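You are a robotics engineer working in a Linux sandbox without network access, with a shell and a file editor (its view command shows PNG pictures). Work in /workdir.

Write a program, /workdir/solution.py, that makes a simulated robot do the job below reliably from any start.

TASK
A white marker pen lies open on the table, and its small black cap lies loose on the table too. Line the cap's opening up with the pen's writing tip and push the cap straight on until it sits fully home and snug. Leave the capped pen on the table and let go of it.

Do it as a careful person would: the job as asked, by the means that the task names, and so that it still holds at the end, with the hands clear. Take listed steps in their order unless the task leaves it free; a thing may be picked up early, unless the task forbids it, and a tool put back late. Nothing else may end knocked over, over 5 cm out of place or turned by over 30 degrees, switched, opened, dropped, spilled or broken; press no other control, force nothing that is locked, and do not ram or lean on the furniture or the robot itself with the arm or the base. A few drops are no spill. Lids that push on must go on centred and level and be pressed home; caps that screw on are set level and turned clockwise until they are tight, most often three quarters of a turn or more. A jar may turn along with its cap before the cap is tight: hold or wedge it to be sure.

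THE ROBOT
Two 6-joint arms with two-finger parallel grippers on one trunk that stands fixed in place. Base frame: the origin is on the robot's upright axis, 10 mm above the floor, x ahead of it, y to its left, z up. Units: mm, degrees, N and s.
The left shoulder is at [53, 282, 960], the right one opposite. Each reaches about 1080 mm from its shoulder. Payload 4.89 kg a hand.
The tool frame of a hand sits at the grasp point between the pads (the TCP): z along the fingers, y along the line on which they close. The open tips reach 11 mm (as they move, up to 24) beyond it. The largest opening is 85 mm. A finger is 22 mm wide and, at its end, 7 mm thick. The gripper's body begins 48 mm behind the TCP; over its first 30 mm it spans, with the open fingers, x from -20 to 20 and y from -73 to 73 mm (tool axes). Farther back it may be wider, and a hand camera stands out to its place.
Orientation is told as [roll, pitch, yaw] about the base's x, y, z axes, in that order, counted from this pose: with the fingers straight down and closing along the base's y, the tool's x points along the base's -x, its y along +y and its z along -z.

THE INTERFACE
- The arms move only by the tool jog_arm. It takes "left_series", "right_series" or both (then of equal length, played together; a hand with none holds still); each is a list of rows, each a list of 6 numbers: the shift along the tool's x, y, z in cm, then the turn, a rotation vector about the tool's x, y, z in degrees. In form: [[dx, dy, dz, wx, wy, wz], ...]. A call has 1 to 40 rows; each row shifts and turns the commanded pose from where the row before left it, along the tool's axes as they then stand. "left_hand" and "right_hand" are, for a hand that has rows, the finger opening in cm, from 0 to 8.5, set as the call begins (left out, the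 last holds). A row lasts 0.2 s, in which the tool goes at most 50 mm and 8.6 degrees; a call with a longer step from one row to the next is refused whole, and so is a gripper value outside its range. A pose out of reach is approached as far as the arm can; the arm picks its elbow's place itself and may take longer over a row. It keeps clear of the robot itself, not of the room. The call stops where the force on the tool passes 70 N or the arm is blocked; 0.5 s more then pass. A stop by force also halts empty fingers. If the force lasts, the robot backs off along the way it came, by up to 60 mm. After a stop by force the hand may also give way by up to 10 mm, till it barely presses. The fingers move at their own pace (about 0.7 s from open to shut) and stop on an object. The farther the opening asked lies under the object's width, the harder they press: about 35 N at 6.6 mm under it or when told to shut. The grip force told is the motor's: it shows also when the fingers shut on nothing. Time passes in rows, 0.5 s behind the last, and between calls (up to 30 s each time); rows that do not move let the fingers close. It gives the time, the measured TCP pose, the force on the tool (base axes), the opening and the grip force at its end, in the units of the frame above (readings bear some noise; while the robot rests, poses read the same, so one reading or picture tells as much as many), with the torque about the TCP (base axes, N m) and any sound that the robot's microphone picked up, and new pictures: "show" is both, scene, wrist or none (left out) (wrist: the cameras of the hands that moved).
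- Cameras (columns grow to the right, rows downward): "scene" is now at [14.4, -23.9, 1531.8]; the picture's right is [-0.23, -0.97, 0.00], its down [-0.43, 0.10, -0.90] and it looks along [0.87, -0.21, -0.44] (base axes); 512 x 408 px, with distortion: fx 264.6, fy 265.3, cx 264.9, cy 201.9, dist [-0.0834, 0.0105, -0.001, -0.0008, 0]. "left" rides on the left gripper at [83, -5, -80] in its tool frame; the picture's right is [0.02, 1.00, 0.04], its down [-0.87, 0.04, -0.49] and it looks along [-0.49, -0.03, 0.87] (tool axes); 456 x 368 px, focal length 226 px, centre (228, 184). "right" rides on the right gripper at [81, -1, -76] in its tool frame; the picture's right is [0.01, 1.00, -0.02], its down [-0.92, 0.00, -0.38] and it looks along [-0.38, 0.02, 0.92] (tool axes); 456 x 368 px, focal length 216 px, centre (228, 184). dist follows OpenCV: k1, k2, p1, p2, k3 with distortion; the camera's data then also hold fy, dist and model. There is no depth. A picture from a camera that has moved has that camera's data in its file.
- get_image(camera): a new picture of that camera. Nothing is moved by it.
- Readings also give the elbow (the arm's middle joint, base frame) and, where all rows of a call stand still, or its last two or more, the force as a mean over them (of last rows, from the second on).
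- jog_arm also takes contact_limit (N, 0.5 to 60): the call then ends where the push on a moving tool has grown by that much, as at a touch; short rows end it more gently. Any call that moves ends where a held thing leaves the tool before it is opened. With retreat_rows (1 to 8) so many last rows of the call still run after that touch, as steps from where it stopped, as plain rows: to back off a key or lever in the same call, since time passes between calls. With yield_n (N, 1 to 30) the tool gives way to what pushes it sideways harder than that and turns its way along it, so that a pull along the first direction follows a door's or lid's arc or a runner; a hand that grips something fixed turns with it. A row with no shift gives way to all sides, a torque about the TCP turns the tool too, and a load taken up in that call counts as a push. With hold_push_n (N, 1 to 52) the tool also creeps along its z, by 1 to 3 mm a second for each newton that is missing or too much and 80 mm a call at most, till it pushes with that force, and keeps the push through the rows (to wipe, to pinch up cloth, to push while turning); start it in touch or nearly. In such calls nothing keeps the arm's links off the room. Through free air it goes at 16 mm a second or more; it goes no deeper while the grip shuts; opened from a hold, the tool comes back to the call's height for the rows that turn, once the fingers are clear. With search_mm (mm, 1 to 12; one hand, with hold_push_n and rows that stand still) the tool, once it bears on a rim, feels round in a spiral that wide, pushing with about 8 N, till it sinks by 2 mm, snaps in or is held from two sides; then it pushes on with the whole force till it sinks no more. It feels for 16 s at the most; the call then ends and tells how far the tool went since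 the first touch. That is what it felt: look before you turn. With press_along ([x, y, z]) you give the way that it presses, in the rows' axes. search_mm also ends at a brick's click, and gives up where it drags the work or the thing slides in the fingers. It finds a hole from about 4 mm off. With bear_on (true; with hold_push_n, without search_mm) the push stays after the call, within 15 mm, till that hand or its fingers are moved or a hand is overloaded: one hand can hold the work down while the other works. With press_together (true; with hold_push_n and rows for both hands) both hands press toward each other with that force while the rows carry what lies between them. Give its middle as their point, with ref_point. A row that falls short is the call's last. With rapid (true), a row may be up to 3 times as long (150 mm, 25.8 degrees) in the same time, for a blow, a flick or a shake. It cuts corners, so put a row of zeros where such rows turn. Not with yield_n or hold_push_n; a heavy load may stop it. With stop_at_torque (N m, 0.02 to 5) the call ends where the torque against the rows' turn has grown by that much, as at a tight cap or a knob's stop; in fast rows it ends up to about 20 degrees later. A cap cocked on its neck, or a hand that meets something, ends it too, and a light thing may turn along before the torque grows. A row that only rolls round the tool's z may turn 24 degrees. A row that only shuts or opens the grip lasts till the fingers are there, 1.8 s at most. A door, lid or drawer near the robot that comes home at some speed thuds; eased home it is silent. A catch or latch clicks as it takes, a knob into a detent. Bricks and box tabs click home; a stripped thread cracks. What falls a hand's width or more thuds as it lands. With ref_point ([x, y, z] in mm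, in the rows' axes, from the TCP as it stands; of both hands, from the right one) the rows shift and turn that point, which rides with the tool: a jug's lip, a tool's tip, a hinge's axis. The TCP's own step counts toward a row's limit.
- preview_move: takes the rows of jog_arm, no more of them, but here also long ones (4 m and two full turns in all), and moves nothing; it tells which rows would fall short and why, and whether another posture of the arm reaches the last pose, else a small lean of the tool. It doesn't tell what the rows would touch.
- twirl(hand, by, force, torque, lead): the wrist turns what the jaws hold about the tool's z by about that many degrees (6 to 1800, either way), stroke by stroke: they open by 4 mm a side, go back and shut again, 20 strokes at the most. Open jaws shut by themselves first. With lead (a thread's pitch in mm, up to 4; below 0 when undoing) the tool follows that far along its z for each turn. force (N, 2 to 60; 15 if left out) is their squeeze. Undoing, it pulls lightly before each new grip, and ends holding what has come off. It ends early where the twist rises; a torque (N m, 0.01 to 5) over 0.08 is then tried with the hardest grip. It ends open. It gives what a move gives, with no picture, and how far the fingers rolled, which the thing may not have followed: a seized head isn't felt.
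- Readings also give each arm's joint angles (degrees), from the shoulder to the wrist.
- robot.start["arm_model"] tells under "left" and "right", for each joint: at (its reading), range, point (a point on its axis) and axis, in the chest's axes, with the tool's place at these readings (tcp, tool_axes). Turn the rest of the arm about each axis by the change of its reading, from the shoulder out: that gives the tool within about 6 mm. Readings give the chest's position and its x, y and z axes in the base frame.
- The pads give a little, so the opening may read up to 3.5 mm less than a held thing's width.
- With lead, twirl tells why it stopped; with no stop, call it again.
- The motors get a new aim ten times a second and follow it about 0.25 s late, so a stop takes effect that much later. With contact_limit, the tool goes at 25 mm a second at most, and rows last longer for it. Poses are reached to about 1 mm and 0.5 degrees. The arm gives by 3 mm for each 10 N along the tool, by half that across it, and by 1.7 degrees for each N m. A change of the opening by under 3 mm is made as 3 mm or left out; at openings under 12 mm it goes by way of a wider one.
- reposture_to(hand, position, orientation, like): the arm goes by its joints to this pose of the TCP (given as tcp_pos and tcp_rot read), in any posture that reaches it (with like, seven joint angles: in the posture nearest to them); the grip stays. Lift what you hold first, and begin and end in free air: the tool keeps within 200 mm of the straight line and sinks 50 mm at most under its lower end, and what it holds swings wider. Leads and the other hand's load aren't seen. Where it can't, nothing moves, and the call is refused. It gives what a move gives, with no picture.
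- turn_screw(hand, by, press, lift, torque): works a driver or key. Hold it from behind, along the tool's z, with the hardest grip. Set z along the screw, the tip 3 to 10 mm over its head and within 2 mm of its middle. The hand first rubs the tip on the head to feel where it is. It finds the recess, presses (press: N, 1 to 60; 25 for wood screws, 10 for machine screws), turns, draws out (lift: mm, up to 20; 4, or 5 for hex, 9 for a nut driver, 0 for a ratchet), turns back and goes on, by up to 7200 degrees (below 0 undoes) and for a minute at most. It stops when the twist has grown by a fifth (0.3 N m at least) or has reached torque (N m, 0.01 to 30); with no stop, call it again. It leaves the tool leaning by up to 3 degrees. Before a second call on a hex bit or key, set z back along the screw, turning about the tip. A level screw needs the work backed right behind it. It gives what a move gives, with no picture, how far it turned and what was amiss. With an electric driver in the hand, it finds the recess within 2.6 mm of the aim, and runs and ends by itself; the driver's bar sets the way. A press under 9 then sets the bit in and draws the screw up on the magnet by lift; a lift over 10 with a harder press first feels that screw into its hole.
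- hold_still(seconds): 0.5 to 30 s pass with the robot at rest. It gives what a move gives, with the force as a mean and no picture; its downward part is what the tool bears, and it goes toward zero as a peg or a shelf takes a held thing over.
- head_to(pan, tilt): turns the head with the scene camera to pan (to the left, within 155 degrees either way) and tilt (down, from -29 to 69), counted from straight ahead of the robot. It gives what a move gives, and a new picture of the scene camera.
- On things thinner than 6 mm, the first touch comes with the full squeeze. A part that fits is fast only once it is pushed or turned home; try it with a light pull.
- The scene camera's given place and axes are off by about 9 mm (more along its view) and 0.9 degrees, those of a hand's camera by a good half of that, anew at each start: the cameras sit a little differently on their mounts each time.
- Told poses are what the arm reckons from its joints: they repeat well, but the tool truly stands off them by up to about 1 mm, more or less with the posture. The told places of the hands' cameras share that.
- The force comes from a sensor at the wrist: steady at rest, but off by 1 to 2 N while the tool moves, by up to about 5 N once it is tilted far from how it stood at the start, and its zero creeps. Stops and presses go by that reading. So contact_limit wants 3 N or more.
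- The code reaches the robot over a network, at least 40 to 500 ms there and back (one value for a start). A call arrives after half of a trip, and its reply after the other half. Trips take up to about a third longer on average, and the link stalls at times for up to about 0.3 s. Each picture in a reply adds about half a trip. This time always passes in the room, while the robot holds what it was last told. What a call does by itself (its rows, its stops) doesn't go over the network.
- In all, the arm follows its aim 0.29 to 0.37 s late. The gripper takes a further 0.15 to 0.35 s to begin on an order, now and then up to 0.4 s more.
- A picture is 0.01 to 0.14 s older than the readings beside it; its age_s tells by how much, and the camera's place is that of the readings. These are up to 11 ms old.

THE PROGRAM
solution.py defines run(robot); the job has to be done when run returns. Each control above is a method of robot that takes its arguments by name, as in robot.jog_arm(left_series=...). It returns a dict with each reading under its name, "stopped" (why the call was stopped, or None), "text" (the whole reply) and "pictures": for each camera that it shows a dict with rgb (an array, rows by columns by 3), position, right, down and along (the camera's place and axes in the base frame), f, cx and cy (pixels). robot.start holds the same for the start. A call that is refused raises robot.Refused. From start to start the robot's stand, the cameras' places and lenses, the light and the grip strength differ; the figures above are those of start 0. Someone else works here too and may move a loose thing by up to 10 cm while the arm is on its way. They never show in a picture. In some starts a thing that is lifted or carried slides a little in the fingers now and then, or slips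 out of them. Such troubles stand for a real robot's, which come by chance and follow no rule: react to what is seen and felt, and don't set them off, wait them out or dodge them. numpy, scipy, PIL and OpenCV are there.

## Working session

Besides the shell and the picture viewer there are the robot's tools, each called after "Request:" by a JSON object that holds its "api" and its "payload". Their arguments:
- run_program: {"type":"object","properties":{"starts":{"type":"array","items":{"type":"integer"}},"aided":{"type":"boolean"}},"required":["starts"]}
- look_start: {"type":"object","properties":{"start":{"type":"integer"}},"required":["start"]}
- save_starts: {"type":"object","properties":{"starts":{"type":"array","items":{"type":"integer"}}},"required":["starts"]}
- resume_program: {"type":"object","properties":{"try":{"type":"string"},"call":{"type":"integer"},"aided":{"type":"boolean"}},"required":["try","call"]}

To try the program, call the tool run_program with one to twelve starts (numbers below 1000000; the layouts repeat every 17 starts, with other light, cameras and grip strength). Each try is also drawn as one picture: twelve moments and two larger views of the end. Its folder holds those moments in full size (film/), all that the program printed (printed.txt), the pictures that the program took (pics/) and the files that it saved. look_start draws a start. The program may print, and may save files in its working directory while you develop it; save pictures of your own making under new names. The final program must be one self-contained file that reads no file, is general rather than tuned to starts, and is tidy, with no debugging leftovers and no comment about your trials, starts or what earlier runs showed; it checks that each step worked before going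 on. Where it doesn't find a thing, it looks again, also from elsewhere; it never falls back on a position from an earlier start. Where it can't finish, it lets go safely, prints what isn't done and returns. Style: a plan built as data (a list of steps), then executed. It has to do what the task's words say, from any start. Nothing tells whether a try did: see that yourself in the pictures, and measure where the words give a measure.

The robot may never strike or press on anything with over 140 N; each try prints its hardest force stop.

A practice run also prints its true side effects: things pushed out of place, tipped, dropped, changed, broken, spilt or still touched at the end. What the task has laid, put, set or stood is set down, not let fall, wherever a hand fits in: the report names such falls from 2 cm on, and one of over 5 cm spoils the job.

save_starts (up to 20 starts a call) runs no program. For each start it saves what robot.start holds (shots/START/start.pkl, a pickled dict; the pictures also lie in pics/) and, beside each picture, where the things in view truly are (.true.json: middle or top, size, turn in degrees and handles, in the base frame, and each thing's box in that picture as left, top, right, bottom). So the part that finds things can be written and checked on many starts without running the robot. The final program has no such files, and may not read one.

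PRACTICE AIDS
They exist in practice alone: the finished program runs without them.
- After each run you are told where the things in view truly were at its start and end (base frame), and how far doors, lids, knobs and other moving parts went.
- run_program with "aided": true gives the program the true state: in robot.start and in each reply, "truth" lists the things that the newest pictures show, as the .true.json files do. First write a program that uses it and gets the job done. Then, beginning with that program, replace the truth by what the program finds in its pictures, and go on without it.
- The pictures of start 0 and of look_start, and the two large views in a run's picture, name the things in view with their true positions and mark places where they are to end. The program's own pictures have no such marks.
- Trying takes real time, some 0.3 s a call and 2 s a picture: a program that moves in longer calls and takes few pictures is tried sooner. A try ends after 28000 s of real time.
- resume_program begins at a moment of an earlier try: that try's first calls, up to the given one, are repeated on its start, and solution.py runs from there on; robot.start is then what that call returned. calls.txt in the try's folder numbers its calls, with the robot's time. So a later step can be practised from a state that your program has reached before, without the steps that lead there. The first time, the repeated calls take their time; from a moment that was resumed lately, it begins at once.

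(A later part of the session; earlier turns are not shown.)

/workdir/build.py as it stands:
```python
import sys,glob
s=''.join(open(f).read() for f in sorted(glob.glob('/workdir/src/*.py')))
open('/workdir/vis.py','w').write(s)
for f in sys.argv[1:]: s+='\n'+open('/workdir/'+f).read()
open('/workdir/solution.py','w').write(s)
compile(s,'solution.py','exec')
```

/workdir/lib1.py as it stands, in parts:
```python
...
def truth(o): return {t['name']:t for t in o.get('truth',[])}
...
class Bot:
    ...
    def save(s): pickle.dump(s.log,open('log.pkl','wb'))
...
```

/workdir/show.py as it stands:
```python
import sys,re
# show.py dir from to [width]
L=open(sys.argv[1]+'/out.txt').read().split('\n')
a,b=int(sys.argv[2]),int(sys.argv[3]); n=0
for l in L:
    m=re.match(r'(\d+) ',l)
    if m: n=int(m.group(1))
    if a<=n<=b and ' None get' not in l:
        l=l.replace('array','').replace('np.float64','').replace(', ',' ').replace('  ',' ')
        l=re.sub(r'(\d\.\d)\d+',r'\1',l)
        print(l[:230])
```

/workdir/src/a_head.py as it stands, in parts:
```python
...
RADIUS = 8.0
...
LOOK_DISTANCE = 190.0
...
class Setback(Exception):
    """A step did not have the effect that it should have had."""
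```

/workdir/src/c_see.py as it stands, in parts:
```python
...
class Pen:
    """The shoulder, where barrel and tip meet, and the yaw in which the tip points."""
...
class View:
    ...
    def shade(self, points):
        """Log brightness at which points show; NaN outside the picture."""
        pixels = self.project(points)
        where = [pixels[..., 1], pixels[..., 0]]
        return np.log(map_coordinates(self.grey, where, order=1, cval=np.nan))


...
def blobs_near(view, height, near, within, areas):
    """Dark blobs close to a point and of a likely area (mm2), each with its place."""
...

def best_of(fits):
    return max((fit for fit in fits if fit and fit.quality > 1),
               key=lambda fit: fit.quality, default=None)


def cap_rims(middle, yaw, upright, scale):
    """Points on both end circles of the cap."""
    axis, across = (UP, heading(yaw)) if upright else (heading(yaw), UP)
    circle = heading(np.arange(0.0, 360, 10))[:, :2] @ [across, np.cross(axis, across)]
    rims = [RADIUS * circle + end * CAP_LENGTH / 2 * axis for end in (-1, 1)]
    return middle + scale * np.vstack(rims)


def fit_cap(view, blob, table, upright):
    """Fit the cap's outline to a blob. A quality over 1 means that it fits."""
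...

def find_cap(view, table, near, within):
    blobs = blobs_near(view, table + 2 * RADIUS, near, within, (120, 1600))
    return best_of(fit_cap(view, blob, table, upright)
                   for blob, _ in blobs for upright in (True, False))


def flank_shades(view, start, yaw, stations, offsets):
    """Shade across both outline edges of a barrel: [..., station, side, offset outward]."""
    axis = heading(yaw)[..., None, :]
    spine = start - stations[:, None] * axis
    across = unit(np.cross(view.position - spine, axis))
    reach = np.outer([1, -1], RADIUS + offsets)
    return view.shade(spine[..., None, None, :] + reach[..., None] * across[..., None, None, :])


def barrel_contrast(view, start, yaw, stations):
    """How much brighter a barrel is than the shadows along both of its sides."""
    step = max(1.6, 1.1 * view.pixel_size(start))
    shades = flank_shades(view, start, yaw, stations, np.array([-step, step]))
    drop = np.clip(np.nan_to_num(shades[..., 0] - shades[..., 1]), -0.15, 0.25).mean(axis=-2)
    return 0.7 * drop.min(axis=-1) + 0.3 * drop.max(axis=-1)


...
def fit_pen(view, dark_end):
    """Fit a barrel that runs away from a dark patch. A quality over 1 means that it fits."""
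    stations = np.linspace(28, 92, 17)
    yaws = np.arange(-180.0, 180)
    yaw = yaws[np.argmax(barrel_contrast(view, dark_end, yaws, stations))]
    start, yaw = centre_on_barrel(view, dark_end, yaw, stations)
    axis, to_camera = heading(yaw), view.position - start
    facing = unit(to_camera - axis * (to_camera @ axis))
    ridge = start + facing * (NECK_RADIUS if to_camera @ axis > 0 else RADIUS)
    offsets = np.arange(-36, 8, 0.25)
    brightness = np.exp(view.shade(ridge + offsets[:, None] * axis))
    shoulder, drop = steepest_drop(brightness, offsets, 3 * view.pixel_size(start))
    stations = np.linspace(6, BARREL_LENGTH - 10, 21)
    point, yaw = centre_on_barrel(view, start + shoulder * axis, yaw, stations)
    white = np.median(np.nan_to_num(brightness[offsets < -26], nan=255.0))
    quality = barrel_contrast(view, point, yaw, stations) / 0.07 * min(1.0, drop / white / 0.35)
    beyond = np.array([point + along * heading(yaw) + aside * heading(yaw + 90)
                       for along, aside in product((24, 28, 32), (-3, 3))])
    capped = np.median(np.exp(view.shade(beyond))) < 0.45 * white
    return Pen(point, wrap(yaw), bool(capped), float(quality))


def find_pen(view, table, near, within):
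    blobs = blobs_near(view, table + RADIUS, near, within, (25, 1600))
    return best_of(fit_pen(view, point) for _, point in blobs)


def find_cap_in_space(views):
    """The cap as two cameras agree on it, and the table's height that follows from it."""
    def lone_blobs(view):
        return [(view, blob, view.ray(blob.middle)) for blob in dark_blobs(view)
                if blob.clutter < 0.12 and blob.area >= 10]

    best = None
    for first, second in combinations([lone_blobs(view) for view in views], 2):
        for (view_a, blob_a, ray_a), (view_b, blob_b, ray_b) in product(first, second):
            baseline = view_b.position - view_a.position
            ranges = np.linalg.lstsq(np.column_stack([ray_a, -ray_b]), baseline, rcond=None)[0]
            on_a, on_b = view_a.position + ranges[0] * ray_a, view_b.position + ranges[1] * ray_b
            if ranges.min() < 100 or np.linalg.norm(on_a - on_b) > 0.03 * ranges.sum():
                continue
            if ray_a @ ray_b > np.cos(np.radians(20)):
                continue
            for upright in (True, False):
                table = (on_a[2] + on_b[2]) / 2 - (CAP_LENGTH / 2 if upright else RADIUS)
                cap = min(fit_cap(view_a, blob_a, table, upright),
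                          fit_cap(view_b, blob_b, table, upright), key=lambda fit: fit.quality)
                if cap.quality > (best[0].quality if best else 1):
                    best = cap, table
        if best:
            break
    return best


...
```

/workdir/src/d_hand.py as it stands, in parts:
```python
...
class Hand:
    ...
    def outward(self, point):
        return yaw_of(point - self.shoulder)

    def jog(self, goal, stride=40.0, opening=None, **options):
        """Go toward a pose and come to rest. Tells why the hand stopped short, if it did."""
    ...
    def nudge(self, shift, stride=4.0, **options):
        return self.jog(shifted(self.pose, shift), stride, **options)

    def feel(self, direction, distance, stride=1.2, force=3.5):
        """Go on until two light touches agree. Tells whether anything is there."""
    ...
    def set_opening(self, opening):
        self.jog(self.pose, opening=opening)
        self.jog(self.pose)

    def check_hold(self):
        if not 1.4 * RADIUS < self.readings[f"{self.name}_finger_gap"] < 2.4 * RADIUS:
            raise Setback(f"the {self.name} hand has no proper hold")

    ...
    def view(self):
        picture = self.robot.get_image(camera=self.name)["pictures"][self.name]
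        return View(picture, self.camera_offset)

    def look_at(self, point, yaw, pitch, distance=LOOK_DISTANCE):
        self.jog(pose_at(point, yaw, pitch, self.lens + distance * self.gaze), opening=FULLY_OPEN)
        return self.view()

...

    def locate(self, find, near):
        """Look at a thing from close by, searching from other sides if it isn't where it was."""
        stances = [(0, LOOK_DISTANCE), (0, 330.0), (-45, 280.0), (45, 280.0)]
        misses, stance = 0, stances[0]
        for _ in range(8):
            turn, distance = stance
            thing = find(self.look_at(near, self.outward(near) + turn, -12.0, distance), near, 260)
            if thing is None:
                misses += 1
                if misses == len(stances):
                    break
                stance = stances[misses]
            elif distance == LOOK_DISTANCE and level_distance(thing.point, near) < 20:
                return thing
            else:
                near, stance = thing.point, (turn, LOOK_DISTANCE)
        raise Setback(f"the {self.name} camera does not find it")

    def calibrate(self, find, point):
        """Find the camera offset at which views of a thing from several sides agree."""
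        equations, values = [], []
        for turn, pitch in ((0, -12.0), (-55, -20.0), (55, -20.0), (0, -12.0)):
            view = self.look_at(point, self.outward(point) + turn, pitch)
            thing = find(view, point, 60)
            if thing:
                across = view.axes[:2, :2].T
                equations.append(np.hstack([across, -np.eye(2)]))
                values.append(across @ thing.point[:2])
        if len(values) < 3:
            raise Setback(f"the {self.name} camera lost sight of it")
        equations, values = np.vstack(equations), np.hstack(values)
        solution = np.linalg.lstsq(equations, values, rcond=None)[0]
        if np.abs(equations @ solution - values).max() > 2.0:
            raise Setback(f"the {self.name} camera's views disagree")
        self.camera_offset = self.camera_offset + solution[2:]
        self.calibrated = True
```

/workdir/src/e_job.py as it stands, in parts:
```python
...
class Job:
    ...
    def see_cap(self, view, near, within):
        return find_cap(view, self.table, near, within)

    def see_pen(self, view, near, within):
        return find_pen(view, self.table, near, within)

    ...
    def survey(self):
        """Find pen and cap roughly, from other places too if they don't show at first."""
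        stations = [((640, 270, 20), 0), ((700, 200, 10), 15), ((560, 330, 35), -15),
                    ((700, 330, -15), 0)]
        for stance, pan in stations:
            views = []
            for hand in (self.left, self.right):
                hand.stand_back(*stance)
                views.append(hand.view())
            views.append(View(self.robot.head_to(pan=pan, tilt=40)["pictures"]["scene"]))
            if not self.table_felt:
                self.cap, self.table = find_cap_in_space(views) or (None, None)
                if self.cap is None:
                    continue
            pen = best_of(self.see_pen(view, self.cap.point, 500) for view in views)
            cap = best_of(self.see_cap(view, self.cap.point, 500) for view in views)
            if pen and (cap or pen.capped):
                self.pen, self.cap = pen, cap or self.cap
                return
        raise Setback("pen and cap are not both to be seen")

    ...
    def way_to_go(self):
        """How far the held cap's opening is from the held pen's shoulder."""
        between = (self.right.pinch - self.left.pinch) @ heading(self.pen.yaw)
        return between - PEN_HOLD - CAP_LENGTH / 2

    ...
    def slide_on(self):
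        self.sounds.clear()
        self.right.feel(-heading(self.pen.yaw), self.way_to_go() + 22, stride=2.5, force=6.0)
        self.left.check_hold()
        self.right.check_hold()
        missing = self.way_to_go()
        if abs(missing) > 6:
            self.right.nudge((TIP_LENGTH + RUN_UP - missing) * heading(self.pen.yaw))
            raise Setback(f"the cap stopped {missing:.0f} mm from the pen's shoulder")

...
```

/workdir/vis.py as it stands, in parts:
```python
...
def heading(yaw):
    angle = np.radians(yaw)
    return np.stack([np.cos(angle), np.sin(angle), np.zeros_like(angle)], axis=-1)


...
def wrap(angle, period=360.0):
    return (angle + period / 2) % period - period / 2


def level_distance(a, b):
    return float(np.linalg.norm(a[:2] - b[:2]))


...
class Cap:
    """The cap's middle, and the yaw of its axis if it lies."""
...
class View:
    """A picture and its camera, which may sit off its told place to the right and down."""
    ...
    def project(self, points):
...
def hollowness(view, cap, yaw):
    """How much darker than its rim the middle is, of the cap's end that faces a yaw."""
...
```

View /workdir/my/s3.png

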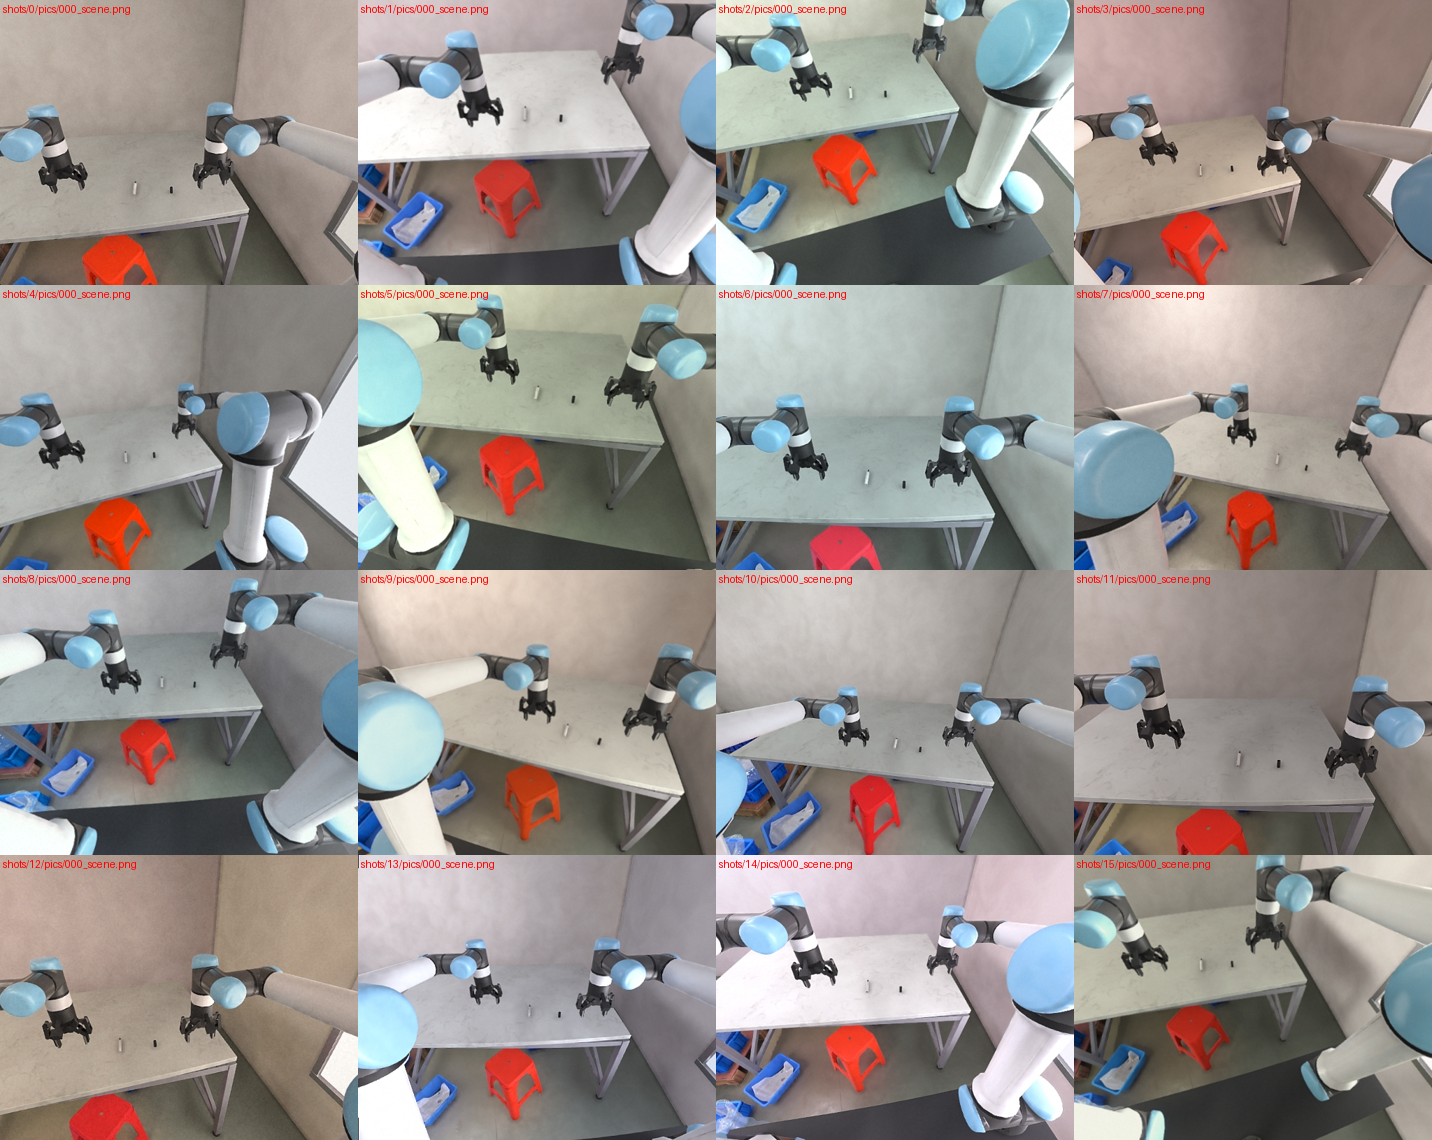

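```bash
cd /workdir && cat > ed.py <<'EOF'
def sub(path,old,new):
    p='/workdir/src/'+path; s=open(p).read(); assert s.count(old)==1,(path,s.count(old),old[:60]); open(p,'w').write(s.replace(old,new))
def between(path,a,b,new):
    p='/workdir/src/'+path; s=open(p).read(); i=s.index(a); j=s.index(b,i+1); open(p,'w').write(s[:i]+new+s[j:])
EOF
python - <<'EOF'
from ed import *
between('c_see.py','def best_of','def cap_rims','''def bareness(shades):
    """The share of a thing's surroundings that looks like one plain surface."""
    seen = shades[np.isfinite(shades)]
    return np.sum(np.abs(seen - np.median(seen)) < 0.2) / shades.size if seen.size else 0.0


''')
between('c_see.py','def find_cap(','def flank_shades','''def find_caps(view, table, near, within):
    blobs = blobs_near(view, table + 2 * RADIUS, near, within, (120, 1600))
    fits = [fit_cap(view, blob, table, upright) for blob, _ in blobs for upright in (True, False)]
    return [fit for fit in fits if fit.quality > 1]


''')
between('c_see.py','    white = np.median','def find_cap_in_space','''    white = np.median(np.nan_to_num(brightness[offsets < -26], nan=255.0))

    def darkness(distances, asides):
        points = [point + along * heading(yaw) + aside * heading(yaw + 90)
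                  for along, aside in product(distances, asides)]
        return 1 - np.median(np.exp(view.shade(np.array(points)))) / white

    around = flank_shades(view, point, yaw, np.linspace(-50, 120, 18), np.array([14.0, 24.0]))
    merits = [barrel_contrast(view, point, yaw, stations) / 0.07, drop / white / 0.2,
              darkness((10, 13, 16), (0,)) / 0.3, 2.5 * bareness(around) ** 3]
    capped = darkness((24, 28, 32), (-3, 3)) > 0.55
    return Pen(point, wrap(yaw), bool(capped), float(np.nan_to_num(merits).min()))


def find_pens(view, table, near, within):
    blobs = blobs_near(view, table + RADIUS, near, within, (25, 1600))
    fits = [fit_pen(view, point) for _, point in blobs]
    return [fit for fit in fits if fit.quality > 1]


def best_of(fits):
    return max(fits, key=lambda fit: fit.quality, default=None)


def agreed_on(fits_by_view):
    """The best of those fits that another view has at about the same place."""
    return best_of(min(pair, key=lambda fit: fit.quality)
                   for first, second in combinations(fits_by_view, 2)
                   for pair in product(first, second)
                   if level_distance(pair[0].point, pair[1].point) < 90)


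''')
sub('d_hand.py','''        self.jog(self.pose, opening=opening)
        self.jog(self.pose)
''','''        self.jog(self.pose, opening=opening)
''')
between('d_hand.py','    def locate','    def calibrate','''    def locate(self, see, near):
        """Get a thing squarely into view from close by, trying other sides and distances."""
        for turn, distance in ((0, LOOK_DISTANCE), (0, 320.0), (-45, 270.0), (45, 270.0)):
            aim = near
            for _ in range(4):
                thing = see(self.look_at(aim, self.outward(aim) + turn, -12.0, distance), near, 200)
                if thing is None:
                    break
                if distance == LOOK_DISTANCE and np.linalg.norm(thing.point - aim) < 25:
                    return thing
                aim, distance = thing.point, LOOK_DISTANCE
        raise Setback(f"the {self.name} camera does not find it")

''')
sub('d_hand.py','def calibrate(self, find, point)','def calibrate(self, see, point)')
sub('d_hand.py','thing = find(view, point, 60)','thing = see(view, point, 60)')
sub('e_job.py','return find_cap(view, self.table, near, within)','return best_of(find_caps(view, self.table, near, within))')
sub('e_job.py','return find_pen(view, self.table, near, within)','return best_of(find_pens(view, self.table, near, within))')
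between('e_job.py','            pen = best_of(self.see_pen','            if pen and','''            pen, cap = (agreed_on([find(view, self.table, self.cap.point, 500) for view in views])
                        for find in (find_pens, find_caps))
''')
between('e_job.py','        self.right.feel(-heading(self.pen.yaw)','        self.left.check_hold()','''        for force in (5.0, 7.0, 9.0):
            way = (self.way_to_go() + 18) * -heading(self.pen.yaw)
            if not self.right.nudge(way, stride=2.5, contact_limit=force) or self.way_to_go() < 3.5:
                break
''')
EOF
python - <<'EOF'
import pickle,glob,numpy as np
A=np.array([np.r_[s['left_tcp_pos'],s['right_tcp_pos'],s['left_tcp_rot'],s['right_tcp_rot']] for s in (pickle.load(open(f,'rb')) for f in glob.glob('/workdir/shots/*/start.pkl'))])
print(A.min(0),A.max(0))
EOF
python build.py dev_tail.py
```

```text
[ 4.8920e+02  1.2290e+02  1.0176e+03  4.8390e+02 -4.2750e+02  1.0109e+03
 -4.0000e-01 -2.0000e-01 -2.0000e-01 -1.0000e-01 -1.0000e-01 -2.0000e-01] [ 6.7980e+02  4.0220e+02  1.1318e+03  7.1010e+02 -9.6300e+01  1.1197e+03
  1.0000e-01  3.0000e-01  3.0000e-01  2.0000e-01  2.0000e-01  1.0000e-01]
```

Request:
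{"api": "run_program", "payload": {"starts": [1,2,3,4,5,7,8,9,10,11,14,15], "aided": true}}

```text
start 1: the program ran to its end; ended at 299 s after 145 calls; force stops 0; side effects: none; picture: runs/011_start1/film.png
truly, at the start (base frame, mm): marker pen middle [856.0, 30.0, 814.0], turned -92.0 degrees; marker cap middle [782.0, -156.0, 826.0], turned -134.0 degrees
truly, at the end (base frame, mm): marker pen middle [855.0, 29.0, 814.0], turned -91.0 degrees; marker cap middle [909.0, 28.0, 814.0], turned -91.0 degrees
Done: the cap is home and the pen lies on the table.
calls 146 cpu 3 heard [('press_home', 20)]

start 2: the program ran to its end; ended at 333 s after 165 calls; force stops 0; side effects: none; picture: runs/011_start2/film.png
truly, at the start (base frame, mm): marker pen middle [894.0, 7.0, 809.0], turned -94.0 degrees; marker cap middle [806.0, -191.0, 821.0], turned 127.0 degrees
truly, at the end (base frame, mm): marker pen middle [894.0, 8.0, 809.0], turned -94.0 degrees
Done: the cap is home and the pen lies on the table.
calls 166 cpu 3 heard [('press_home', 37)]

start 3: the program ran to its end; ended at 335 s after 152 calls; force stops 0; side effects: none; picture: runs/011_start3/film.png
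truly, at the start (base frame, mm): marker pen middle [862.0, 222.0, 804.0], turned -85.0 degrees; marker cap middle [823.0, 13.0, 816.0], turned 126.0 degrees
truly, at the end (base frame, mm): marker pen middle [863.0, 222.0, 804.0], turned -84.0 degrees; marker cap middle [916.0, 228.0, 804.0], turned 96.0 degrees
Done: the cap is home and the pen lies on the table.
calls 153 cpu 3 heard [('press_home', 25)]

start 4: the program ran to its end; ended at 311 s after 154 calls; force stops 0; side effects: none; picture: runs/011_start4/film.png
truly, at the start (base frame, mm): marker pen middle [862.0, -24.0, 808.0], turned -97.0 degrees; marker cap middle [787.0, -206.0, 820.0], turned -159.0 degrees
truly, at the end (base frame, mm): marker pen middle [862.0, -24.0, 808.0], turned -96.0 degrees; marker cap middle [919.0, -29.0, 808.0], turned 84.0 degrees
Done: the cap is home and the pen lies on the table.
calls 155 cpu 3 heard []

start 5: the program ran to its end; ended at 304 s after 147 calls; force stops 0; side effects: none; picture: runs/011_start5/film.png
truly, at the start (base frame, mm): marker pen middle [840.0, 183.0, 807.0], turned -87.0 degrees; marker cap middle [802.0, -13.0, 819.0], turned -146.0 degrees
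truly, at the end (base frame, mm): marker pen middle [839.0, 182.0, 807.0], turned -87.0 degrees; marker cap middle [893.0, 185.0, 807.0], turned -87.0 degrees
Done: the cap is home and the pen lies on the table.
calls 148 cpu 3 heard [('press_home', 21)]

start 7: the program ran to its end; ended at 273 s after 147 calls; force stops 0; side effects: none; picture: runs/011_start7/film.png
truly, at the start (base frame, mm): marker pen middle [880.0, 109.0, 802.0], turned -88.0 degrees; marker cap middle [823.0, -88.0, 814.0], turned 153.0 degrees
truly, at the end (base frame, mm): marker pen middle [880.0, 109.0, 802.0], turned -88.0 degrees; marker cap middle [933.0, 111.0, 802.0], turned 92.0 degrees
Done: the cap is home and the pen lies on the table.
calls 148 cpu 4 heard [('press_home', 18)]

start 8: the program ran to its end; ended at 279 s after 139 calls; force stops 0; side effects: none; picture: runs/011_start8/film.png
truly, at the start (base frame, mm): marker pen middle [899.0, 40.0, 806.0], turned -91.0 degrees; marker cap middle [837.0, -174.0, 818.0], turned 174.0 degrees
truly, at the end (base frame, mm): marker pen middle [898.0, 39.0, 806.0], turned -91.0 degrees
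Done: the cap is home and the pen lies on the table.
calls 140 cpu 3 heard [('press_home', 10)]

start 9: the program ran to its end; ended at 741 s after 353 calls; force stops 0; side effects: marker was pushed out of place; picture: runs/011_start9/film.png
truly, at the start (base frame, mm): marker pen middle [845.0, 38.0, 816.0], turned -95.0 degrees; marker cap middle [772.0, -151.0, 828.0], turned 168.0 degrees
truly, at the end (base frame, mm): marker pen middle [772.0, -16.0, 816.0], turned 179.0 degrees; marker cap middle [765.0, -148.0, 816.0], turned 0.0 degrees
Could not turn the cap's opening to the left: the cap's opening does not show.
Could not slide the cap over the tip: the cap stopped 29 mm from the pen's shoulder.
Could not turn the cap's opening to the left: the cap's opening does not show.
Could not turn the cap's opening to the left: the right hand did not arrive (stopped in row 10 (right hand): the held thing left the tool; the commanded pose is now the measured one).
Could not turn the cap's opening to the left: the cap's opening does not show.
Could not turn the cap's opening to the left: the right hand did not arrive (stopped in row 7 (right hand): the held thing left the tool; the commanded pose is now the measured one).
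Could not turn the cap's opening to the left: the cap's opening does not show.
Not done: turn the cap's opening to the left; lay the pen with its tip to the opening; hold the pen; take hold of the cap; line the opening up with the tip; slide the cap over the tip; press the cap home; try whether the cap is fast; let go of pen and cap; press the cap home from both ends; put the capped pen back in its place
calls 354 cpu 11 heard []

start 10: the program ran to its end; ended at 275 s after 153 calls; force stops 0; side effects: none; picture: runs/011_start10/film.png
truly, at the start (base frame, mm): marker pen middle [881.0, 17.0, 814.0], turned -97.0 degrees; marker cap middle [798.0, -160.0, 826.0], turned 117.0 degrees
truly, at the end (base frame, mm): marker pen middle [881.0, 20.0, 814.0], turned -96.0 degrees
Done: the cap is home and the pen lies on the table.
calls 154 cpu 3 heard [('press_home', 25)]

start 11: the program ran to its end; ended at 328 s after 144 calls; force stops 0; side effects: none; picture: runs/011_start11/film.png
truly, at the start (base frame, mm): marker pen middle [886.0, 75.0, 816.0], turned -93.0 degrees; marker cap middle [822.0, -125.0, 828.0], turned -155.0 degrees
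truly, at the end (base frame, mm): marker pen middle [887.0, 76.0, 816.0], turned -93.0 degrees
Done: the cap is home and the pen lies on the table.
calls 145 cpu 3 heard [('press_home', 21)]

start 14: the program ran to its end; ended at 269 s after 143 calls; force stops 0; side effects: none; picture: runs/011_start14/film.png
truly, at the start (base frame, mm): marker pen middle [844.0, 45.0, 814.0], turned -95.0 degrees; marker cap middle [758.0, -160.0, 826.0], turned -127.0 degrees
truly, at the end (base frame, mm): marker pen middle [845.0, 42.0, 814.0], turned 84.0 degrees
Done: the cap is home and the pen lies on the table.
calls 144 cpu 3 heard [('press_home', 22)]

start 15: the program ran to its end; ended at 653 s after 352 calls; force stops 0; side effects: none; picture: runs/011_start15/film.png
truly, at the start (base frame, mm): marker pen middle [873.0, 47.0, 805.0], turned -95.0 degrees; marker cap middle [802.0, -137.0, 817.0], turned 161.0 degrees
truly, at the end (base frame, mm): marker pen middle [873.0, 46.0, 805.0], turned -95.0 degrees
Could not press the cap home from both ends: the cap has not snapped home.
Done: the cap is home and the pen lies on the table.
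calls 353 cpu 4 heard [('press_from_ends', 45)]
```

```bash
cd /workdir && grep -n "^==" runs/011_start4/out.txt | tail -7; python show.py runs/011_start4 92 134 | cut -c1-150 | awk 'NR<6 || NR%3==0 || NR>36'; echo; python show.py runs/011_start14 118 146 | cut -c1-170 | awk 'NR%2==0'
```

```text
106:== line the opening up with the tip
108:== slide the cap over the tip
111:== press the cap home
147:== try whether the cap is fast
153:== let go of pen and cap
160:== put the capped pen back in its place
182:== take the hands away
92 198.8 jog r [790.0 -95.7 828.1] [0.1 21.8 -90.0] F [0.9 -7.0 -0.2] g 15.6 23.9  pen [791 -35 808] y-180 t90 cap [790 -90 809] y179 t90 D55
93 200.3 jog l [791.1 -6.7 827.5] [0.2 -14.7 -90.5] F [-1.7 7.6 0.7] g 15.6 23.8  pen [791 -36 809] y180 t90 cap [790 -91 809] y179 t90 D55
94 201.8 jog r [790.8 -95.5 828.0] [0.1 21.7 -90.0] F [0.5 -9.0 0.0] g 15.6 23.9  pen [791 -35 809] y179 t90 cap [791 -90 809] y179 t90 D55
95 203.3 jog l [791.3 -7.0 827.5] [0.3 -14.5 -90.4] F [-0.4 10.9 0.4] g 15.6 23.5  pen [791 -36 809] y179 t90 cap [791 -91 809] y179 t90 D55
96 204.8 jog r [790.2 -95.7 828.1] [0.1 21.6 -90.0] F [0.9 -12.4 -1.2] g 15.6 23.8  pen [791 -36 809] y179 t90 cap [790 -91 809] y178 t89 D55
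97 206.3 jog l [791.4 -7.3 827.5] [0.2 -14.5 -90.5] F [-2.3 13.3 1.6] g 15.6 23.3  pen [791 -36 808] y179 t90 cap [790 -91 809] y178 t89 D55
100 210.9 jog r [791.0 -95.5 828.3] [0.0 21.3 -90.1] F [1.1 -17.6 -1.4] g 15.6 23.7  pen [792 -36 809] y178 t90 cap [791 -90 809] y178 t89 D54
103 215.5 jog l [792.0 -7.2 827.5] [0.2 -14.0 -90.4] F [-2.3 22.5 1.3] g 15.6 24.0  pen [792 -36 808] y177 t90 cap [791 -91 809] y177 t89 D55
106 220.0 jog r [791.2 -96.0 828.2] [0.0 20.9 -90.3] F [2.0 -24.9 -1.6] g 15.6 23.4  pen [792 -36 808] y179 t90 cap [791 -91 809] y177 t89 D55
109 224.7 jog l [792.6 -8.2 827.8] [0.2 -13.6 -90.3] F [-2.1 30.4 0.8] g 16.0 23.7  pen [792 -37 809] y-180 t90 cap [791 -91 809] y176 t89 D54
112 229.2 jog r [791.9 -95.3 828.6] [0.0 20.5 -90.4] F [1.2 -33.4 -0.3] g 15.6 23.3  pen [793 -36 809] y-177 t90 cap [792 -91 809] y176 t89 D55
115 233.6 jog l [791.8 -17.4 828.7] [0.3 -16.7 -90.4] F [-2.2 11.9 1.5] g 16.0 23.9  pen [792 -46 811] y-160 t87 cap [790 -105 811] y-163 t99 D59
118 238.1 jog r [790.2 -84.6 829.7] [0.1 24.0 -90.1] F [1.2 -5.9 0.3] g 16.0 23.9  pen [791 -46 811] y-160 t87 cap [789 -105 811] y-163 t99 D59
121 242.5 jog l [791.0 -17.7 828.5] [0.3 -16.7 -90.5] F [-2.8 3.6 1.1] g 16.0 24.5  pen [791 -46 811] y-160 t87 cap [789 -105 811] y-163 t99 D59
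== try whether the cap is fast
125 250.9 jog r [790.7 -83.3 829.4] [0.1 24.1 -90.1] F [0.0 0.0 0.2] g 16.0 23.4 L ['stopped in row 4 (righ'] pen [791 -45 811] y-160 t87 cap [790 -10
126 252.6 jog r [791.0 -82.5 829.6] [0.1 24.1 -90.1] F [-0.6 0.3 -0.4] g 16.0 24.3 L ['stopped in row 5 (righ'] pen [791 -45 811] y-160 t87 cap [790 -
  -> 800.1 Pen(point=([790.2 -71. 808. ]) yaw=(-90.5) capped=False quality=1.5) Cap(point=([ 790.1 -159.4 808.2]) yaw=(-89.6) upright=False quality=(4
== let go of pen and cap
127 254.5 jog r [791.0 -82.6 829.6] [0.1 24.1 -90.1] F [-0.3 0.9 -0.5] g 37.8 0.1  pen [791 -45 811] y-160 t87 cap [790 -103 811] y-164 t99 D58
128 256.4 jog l [791.5 -15.9 828.7] [0.3 -16.6 -90.5] F [-0.3 -0.6 1.0] g 37.8 0.1  pen [792 -45 808] y180 t90 cap [792 -104 808] y176 t90 D59
129 258.5 jog r [790.3 -97.4 879.3] [0.1 24.1 -90.1] F [0.3 0.5 -0.9] g 37.8 0.1  pen [792 -45 808] y180 t90 cap [792 -104 808] y176 t90 D59
130 260.6 jog l [791.0 -0.5 878.6] [0.3 -16.6 -90.5] F [-0.6 -1.4 0.5] g 37.8 0.0  pen [792 -45 808] y180 t90 cap [792 -104 808] y176 t90 D59
131 265.5 jog r [640.0 -269.9 1020.0] [-0.3 -28.0 20.2] F [-0.2 0.7 0.7] g 85.0 0.1  pen [792 -45 808] y180 t90 cap [792 -104 808] y176 t90 D59
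  -> 800.1 Pen(point=([790.2 -71. 808. ]) yaw=(-90.5) capped=False quality=1.5) Cap(point=([ 790.1 -159.4 808.2]) yaw=(-89.6) upright=False quality=(4
== put the capped pen back in its place
132 268.9 jog l [760.8 -66.7 888.2] [0.1 -11.9 -25.8] F [-0.1 -0.1 0.0] g 85.0 0.1  pen [792 -45 808] y180 t90 cap [792 -104 808] y176 t90 D59
134 272.6 jog l [792.8 -29.7 853.9] [0.0 -24.3 -90.3] F [-1.2 -0.3 1.1] g 37.4 0.1  pen [792 -45 808] y180 t90 cap [792 -104 808] y176 t90 D59

  -> 805.9 Pen(point=([761.2 -64.5 812.7]) yaw=(-90.4) capped=False quality=2.1) Cap(point=([ 761. -154.2 813.9]) yaw=(89.3) upright=False quality=(4.0)) [-3.  0.8] [-0.4
119 218.7 jog r [761.4 -89.4 834.1] [0.1 22.1 -90.5] F [0.1 -0.2 -0.7] g 37.7 0.1  pen [762 -31 815] y-175 t89 cap [762 -84 815] y179 t89 D53
121 222.4 jog r [761.0 -105.0 884.3] [0.1 22.1 -90.4] F [1.1 0.0 -1.1] g 37.7 0.1  pen [761 -31 814] y0 t90 cap [760 -84 814] y180 t90 D53
123 229.0 jog r [640.0 -270.1 1030.5] [0.1 -28.1 20.0] F [1.4 -1.4 -1.3] g 85.3 0.1  pen [761 -31 814] y0 t90 cap [760 -84 814] y180 t90 D53
== put the capped pen back in its place
126 235.5 jog l [760.6 -16.6 859.9] [0.2 -23.7 -90.9] F [0.6 -0.1 1.1] g 38.1 0.1  pen [761 -31 814] y0 t90 cap [760 -84 814] y180 t90 D53
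128 241.2 jog l [760.9 -16.0 830.1] [0.1 -24.2 -90.9] F [0.1 -1.1 0.9] g 38.1 0.5 L ['stopped in row 12 (lef'] pen [761 -31 814] y0 t90 cap [760 -84 814] y180 t90 D53
130 243.9 jog l [760.9 -16.1 832.2] [0.2 -24.2 -90.9] F [-0.2 -0.1 0.1] g 38.1 0.0  pen [761 -31 814] y0 t90 cap [760 -84 814] y180 t90 D53
132 247.3 jog l [760.9 -15.9 846.4] [-0.3 -24.2 -90.7] F [0.1 -0.7 0.1] g 16.0 42.6  pen [761 -31 828] y-1 t90 cap [760 -84 828] y179 t90 D53
134 253.0 jog l [830.4 47.4 838.5] [0.0 -24.2 -5.4] F [-0.4 -2.5 -1.1] g 16.0 42.6 L pen [846 46 820] y83 t90 cap [899 41 820] y-96 t90 D53.2
136 256.5 jog l [830.1 47.0 832.0] [0.0 -24.2 -5.4] F [-0.5 -2.1 0.0] g 16.0 43.0 L ['stopped in row 4 (left'] pen [846 46 814] y85 t90 cap [899 41 814] y-95 t90 D53.2
138 259.7 jog l [830.5 46.9 832.8] [-0.1 -23.7 -5.4] F [-0.1 -1.9 -0.6] g 38.4 0.0  pen [845 42 814] y84 t90 cap [899 37 814] y-96 t90 D54.2
140 263.9 jog l [859.6 32.7 914.9] [0.2 -12.1 -15.8] F [-1.2 -2.3 -0.1] g 84.7 0.0  pen [845 42 814] y84 t90 cap [899 37 814] y-96 t90 D54.2
== take the hands away
143 268.5 jog l [641.3 270.5 1109.3] [0.2 -28.0 -20.2] F [-0.2 -2.8 -0.3] g 84.7 0.0  pen [845 42 814] y84 t90
```

```bash
cd /workdir && cat > t4.py <<'EOF'
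import pickle,glob,sys
from vis import *
from lib1 import truth
from PIL import Image, ImageDraw
tiles=[]
for d in sorted(sum((glob.glob(g) for g in sys.argv[1:]),[])):
    L=pickle.load(open(d+'/log.pkl','rb'))
    os_=[o for o in L if o['tag']=='turn_opening_left' and o['call']=='get_image'][:2]
    for o,yaw in zip(os_,(90,-90)):
        v=View(o['pictures']['right'],o['offs']['right']); c=np.array(truth(o)['marker cap']['centre'])
        e=v.project(c+heading(yaw)*20); x,y=np.int_(e.round()); r=22
        a=np.array(Image.fromarray(np.uint8(o['pictures']['right']['rgb'])).crop((x-r,y-r,x+r,y+r)).resize((176,176),Image.NEAREST))/255.
        im=Image.fromarray(np.uint8(a**.5*255)); dr=ImageDraw.Draw(im)
        dr.text((2,2),f"{d[5:]} {yaw} {hollowness(v,Cap(c,90,False,1),yaw):.2f}",fill=(255,0,0)); dr.point(tuple((e-(x-r,y-r)+.5)*4),fill=(0,255,0))
        tiles.append(im)
S=Image.new('RGB',(176*8,176*((len(tiles)+7)//8)))
for k,t in enumerate(tiles): S.paste(t,(176*(k%8),176*(k//8)))
S.save('my/s4.png')
EOF
python t4.py 'runs/01[01]*'
```

```text
(no output)
```

View /workdir/my/s4.png

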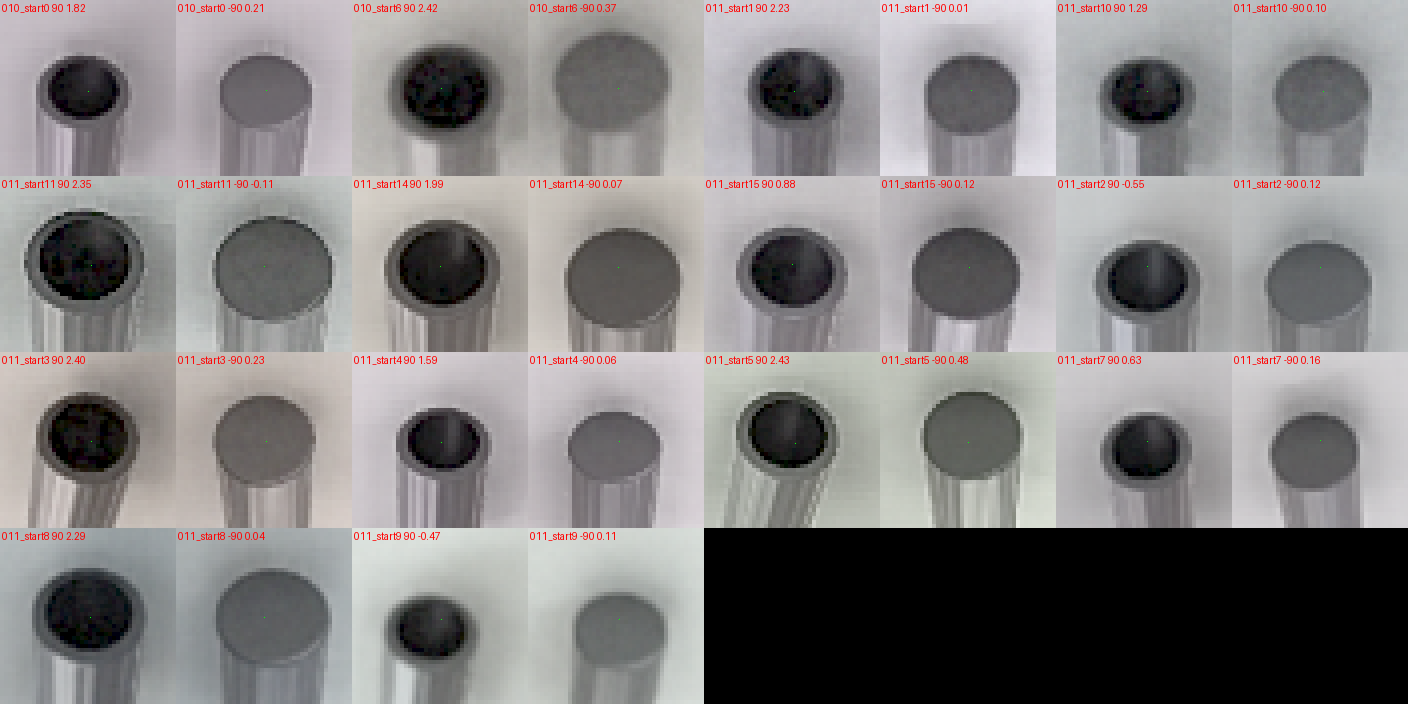

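```bash
cd /workdir && grep -n "^==" runs/011_start15/out.txt | sed -n '10,40p' | tr '\n' ';'; echo; python show.py runs/011_start15 100 205 | sed 's/ jog//; s/g 15.6//; s/g 85.. 0..//' | cut -c1-140 | awk '(NR>24 && NR<52) || NR%3==0'
```

```text
108:== line the opening up with the tip;112:== slide the cap over the tip;115:== press the cap home;159:== try whether the cap is fast;166:== let go of pen and cap;173:== press the cap home from both ends;201:== find the pen and the cap;208:== look closely at the pen;215:== lay the pen with its tip to the opening;235:== hold the pen;244:== take hold of the cap;254:== line the opening up with the tip;257:== slide the cap over the tip;260:== press the cap home;300:== try whether the cap is fast;307:== let go of pen and cap;314:== press the cap home from both ends;386:== put the capped pen back in its place;406:== take the hands away;
102 208.2 r [802.9 -74.0 824.9] [-0.1 21.3 -89.6] F [0.5 -14.2 -0.2] g 15.7 28.1  pen [803 -13 805] y178 t90 cap [803 -68 805] y2 t89 D55
105 212.6 l [802.4 15.9 824.9] [0.2 -14.4 -89.2] F [0.7 19.6 3.5] g 15.7 27.6  pen [803 -14 805] y178 t90 cap [803 -68 805] y2 t89 D54
108 217.1 r [803.3 -73.5 824.9] [-0.1 20.9 -89.7] F [0.7 -21.7 -0.4] g 15.7 27.5  pen [803 -13 805] y177 t91 cap [803 -68 805] y2 t89 D55
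111 221.5 l [803.0 15.1 825.0] [0.1 -13.8 -89.2] F [-0.9 28.4 2.6] g 15.7 27.4  pen [804 -14 805] y-179 t90 cap [804 -69 806] y3 t89 D55
114 225.9 r [803.7 -73.4 825.6] [-0.2 20.4 -89.8] F [0.2 -31.2 0.0] g 15.7 27.6  pen [803 -13 805] y-177 t90 cap [804 -68 806] y3 t89 D55
117 230.3 l [803.2 13.6 824.6] [0.2 -13.4 -89.1] F [-0.1 33.6 1.8] g 15.7 27.6  pen [804 -15 805] y-177 t90 cap [804 -70 806] y2 t89 D55
120 234.8 r [803.7 -66.5 826.4] [-0.2 21.6 -89.7] F [0.8 -22.5 0.8] g 15.7 27.9  pen [803 -19 806] y-171 t89 cap [804 -74 807] y2 t89 D55
123 239.3 l [802.3 9.2 824.8] [0.3 -14.5 -89.3] F [-0.4 15.1 1.7] g 15.7 27.7  pen [803 -18 806] y-171 t89 cap [803 -73 807] y2 t89 D55
124 240.7 r [803.0 -65.8 826.4] [-0.2 21.7 -89.6] F [0.3 -13.2 1.3] g 15.7 28.1  pen [803 -18 806] y-172 t89 cap [803 -73 807] y2 t89 D55
125 242.2 l [802.0 9.3 824.8] [0.3 -14.5 -89.3] F [0.7 11.0 1.8] g 15.7 27.4  pen [802 -18 806] y-172 t89 cap [803 -73 807] y2 t89 D55
126 243.7 r [802.5 -66.0 826.3] [-0.2 21.7 -89.5] F [-0.1 -8.9 1.2] g 15.7 27.9  pen [802 -18 806] y-172 t89 cap [803 -73 807] y2 t89 D55
127 245.2 l [801.9 8.9 824.8] [0.3 -14.5 -89.4] F [-0.2 8.1 1.8] g 15.7 27.9  pen [802 -18 806] y-172 t89 cap [803 -73 807] y2 t89 D55
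128 246.7 r [802.5 -65.9 826.3] [-0.1 21.6 -89.5] F [0.6 -7.1 0.9] g 15.7 27.6  pen [802 -18 806] y-172 t89 cap [803 -73 807] y2 t89 D55
129 248.2 l [801.7 9.0 824.7] [0.3 -14.5 -89.4] F [1.3 6.5 1.8] g 15.7 27.6  pen [802 -18 806] y-172 t89 cap [803 -73 807] y2 t89 D55
130 249.7 r [802.0 -65.9 826.5] [-0.1 21.7 -89.5] F [0.7 -6.1 1.1] g 15.7 27.8  pen [802 -18 806] y-172 t89 cap [803 -73 807] y2 t89 D55
131 251.2 l [801.6 8.8 824.8] [0.2 -14.6 -89.4] F [-0.1 5.4 1.5] g 15.7 28.1  pen [802 -18 806] y-172 t89 cap [803 -73 807] y2 t89 D55
132 252.6 r [802.8 -66.1 826.4] [-0.1 21.8 -89.4] F [-0.4 -3.9 1.2] g 15.7 28.3  pen [802 -19 806] y-171 t89 cap [803 -73 807] y2 t89 D54
133 254.1 l [801.8 8.7 824.8] [0.2 -14.7 -89.4] F [0.5 3.3 1.7] g 15.7 27.7  pen [802 -18 806] y-171 t89 cap [803 -73 807] y2 t89 D55
134 255.6 r [802.5 -65.9 826.5] [-0.1 21.8 -89.5] F [0.5 -2.8 1.1] g 15.7 27.8  pen [802 -18 806] y-171 t89 cap [803 -73 807] y2 t89 D55
  -> 797.3 Pen(point=([801.9 -47.3 804.9]) yaw=(-89.4) capped=False quality=2.3) Cap(point=([ 801.7 -136.3 805.4]) yaw=(-89.9) upright=False
== try whether the cap is fast
135 257.6 r [801.6 -73.4 825.2] [-0.2 22.0 -89.4] F [-0.1 0.9 0.2] g 15.7 27.6  pen [802 -19 806] y-171 t89 cap [802 -80 806] y2 t89 D61
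136 259.8 r [802.4 -68.7 825.8] [-0.2 22.0 -89.4] F [-0.4 0.1 0.2] g 15.7 28.1 L ['stopped in row 7 (righ'] pen [802 -18 806] y-171 t89 cap 
137 261.8 r [802.3 -65.4 826.0] [-0.2 22.0 -89.4] F [-0.3 0.8 0.0] g 15.7 27.8 L ['stopped in row 7 (righ'] pen [802 -16 805] y-174 t89 cap 
138 263.7 r [802.4 -63.4 826.0] [-0.2 22.0 -89.4] F [-0.5 0.3 0.0] g 15.7 27.8 L ['stopped in row 6 (righ'] pen [802 -14 805] y-175 t89 cap 
139 265.3 r [802.2 -62.2 826.0] [-0.2 22.0 -89.4] F [-0.5 0.0 -0.1] g 15.7 27.8 L ['stopped in row 5 (righ'] pen [802 -13 805] y-174 t89 cap
  -> 797.3 Pen(point=([801.9 -47.3 804.9]) yaw=(-89.4) capped=False quality=2.3) Cap(point=([ 801.7 -136.3 805.4]) yaw=(-89.9) upright=False
== let go of pen and cap
140 267.4 r [802.2 -62.3 826.1] [-0.2 22.0 -89.4] F [-0.4 0.0 -0.1] g 38.1 0.0  pen [802 -13 805] y-174 t89 cap [803 -68 805] y-2 t92 D55
141 269.5 l [801.8 14.1 824.4] [0.2 -14.7 -89.4] F [0.2 -0.3 0.7] g 37.6 0.1  pen [808 -13 805] y-179 t90 cap [808 -68 805] y0 t90 D55
142 271.5 r [801.7 -77.7 875.6] [-0.1 22.0 -89.4] F [-0.5 0.6 -0.5] g 38.1 0.2  pen [808 -13 805] y-179 t90 cap [808 -68 805] y0 t90 D55
143 273.6 l [802.0 28.8 874.2] [0.2 -14.7 -89.4] F [0.2 -0.4 1.1] g 37.6 0.1  pen [808 -13 805] y-179 t90 cap [808 -68 805] y0 t90 D55
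144 278.5 r [639.9 -268.9 1106.9] [-0.1 -28.0 20.1] F [-0.1 0.6 0.7]   pen [808 -13 805] y-179 t90 cap [808 -68 805] y0 t90 D55
  -> 797.3 Pen(point=([801.9 -47.3 804.9]) yaw=(-89.4) capped=False quality=2.3) Cap(point=([ 801.7 -136.3 805.4]) yaw=(-89.9) upright=False
== press the cap home from both ends
148 287.1 l [806.5 14.1 824.3] [-7.6 0.2 1.6] F [0.5 0.1 0.8] g 84.8 0.1 L pen [808 -13 805] y-179 t90 cap [808 -68 805] y0 t90 D55
151 292.6 l [806.7 14.3 818.9] [-7.9 0.1 1.6] F [0.7 0.1 1.0]   pen [808 -13 805] y-179 t90 cap [808 -68 805] y0 t90 D55
154 300.1 r [809.8 -117.7 860.3] [0.2 -14.9 91.4] F [-1.0 -0.1 0.3] g 0.0 22.8  pen [808 -16 805] y-179 t90 cap [809 -71 805] y1 t90 D55
157 307.7 r [810.3 -104.3 826.5] [-0.3 -14.5 91.9] F [-0.1 -1.4 -0.5] g 0.0 17.9 L ['stopped in row 6 (righ'] pen [808 -13 805] y-179 t90 ca
160 313.2 r [810.2 -99.2 826.3] [-0.3 -15.0 92.0] F [-0.4 -1.6 -0.1] g 0.0 17.6 L ['stopped in row 6 (righ'] pen [809 -8 805] y-180 t91 cap 
163 318.9 r [810.7 -100.3 878.9] [-0.3 -15.0 91.9] F [-0.7 0.4 -0.7] g 0.0 22.3  pen [808 -7 805] y-180 t90 cap [809 -62 805] y1 t90 D55
166 326.1 r [640.7 -270.3 1106.7] [0.2 -28.0 19.9] F [-0.2 0.9 1.0]   pen [808 -7 805] y-180 t90 cap [809 -62 805] y1 t90 D55
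167 327.6 r [639.5 -270.5 1106.6] [0.2 -28.0 19.9] F [-0.3 1.0 1.0]   pen [808 -7 805] y-180 t90 cap [809 -62 805] y1 t90 D55
== find the pen and the cap
174 337.0 hea r [639.5 -270.2 1106.2] [-0.3 -27.8 20.2] F [-0.7 0.5 1.1]   pen [808 -7 805] y-180 t90 cap [809 -62 805] y1 t90 D55
175 340.9 l [752.5 -37.8 898.4] [-0.2 -11.9 -23.8] F [0.0 0.0 0.5] g 84.8 0.0  pen [808 -7 805] y-180 t90 cap [809 -62 805] y1 t90 D55
  -> 797.3 Pen(point=([808.2 -40.4 805.4]) yaw=(-88.8) capped=True quality=2.5) Cap(point=([767.3 -60.4 805.4]) yaw=(-86.4) upright=False qu
182 353.1 l [807.1 7.6 850.6] [-0.1 -24.2 -88.7] F [-0.3 -0.7 1.9] g 38.4 0.1  pen [808 -7 805] y-180 t90 cap [809 -62 805] y1 t90 D55
185 359.7 l [807.1 7.4 822.7] [0.0 -24.2 -88.7] F [0.2 0.0 3.5] g 38.4 0.1 L ['stopped in row 4 (left'] pen [808 -7 805] y-180 t90 cap [809 
188 365.0 l [807.0 7.5 838.5] [-0.1 -24.2 -88.7] F [0.3 -0.6 1.7] g 15.7 27.5  pen [807 -7 819] y-179 t90 cap [808 -63 817] y-2 t96 D56
191 371.0 l [779.8 7.8 824.8] [0.0 -24.0 -90.0] F [0.0 -0.6 3.1] g 15.7 28.1 L ['stopped in row 8 (left'] pen [780 -7 805] y180 t90 cap [780
194 376.0 l [779.8 7.9 824.9] [0.0 -24.0 -90.1] F [0.0 -0.4 2.2] g 37.6 0.1  pen [780 -6 805] y180 t90 cap [780 -61 805] y0 t90 D55
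  -> 797.3 Pen(point=([779.9 -40.4 805.4]) yaw=(-89.3) capped=True quality=2.5) Cap(point=([767.3 -60.4 805.4]) yaw=(-86.4) upright=False qu
199 386.2 l [779.5 23.1 850.8] [0.0 -15.2 -89.5] F [0.1 -0.5 1.6] g 38.1 0.1  pen [780 -6 805] y180 t90 cap [780 -61 805] y0 t90 D55
202 393.4 l [779.2 22.6 822.1] [0.0 -14.7 -89.5] F [1.0 -0.3 2.4] g 38.1 0.1 L ['stopped in row 4 (left'] pen [780 -6 805] y180 t90 cap [780
  -> 797.3 Pen(point=([779.7 -40.5 805.1]) yaw=(-89.5) capped=True quality=2.5) Cap(point=([767.3 -60.4 805.4]) yaw=(-86.4) upright=False qu
```

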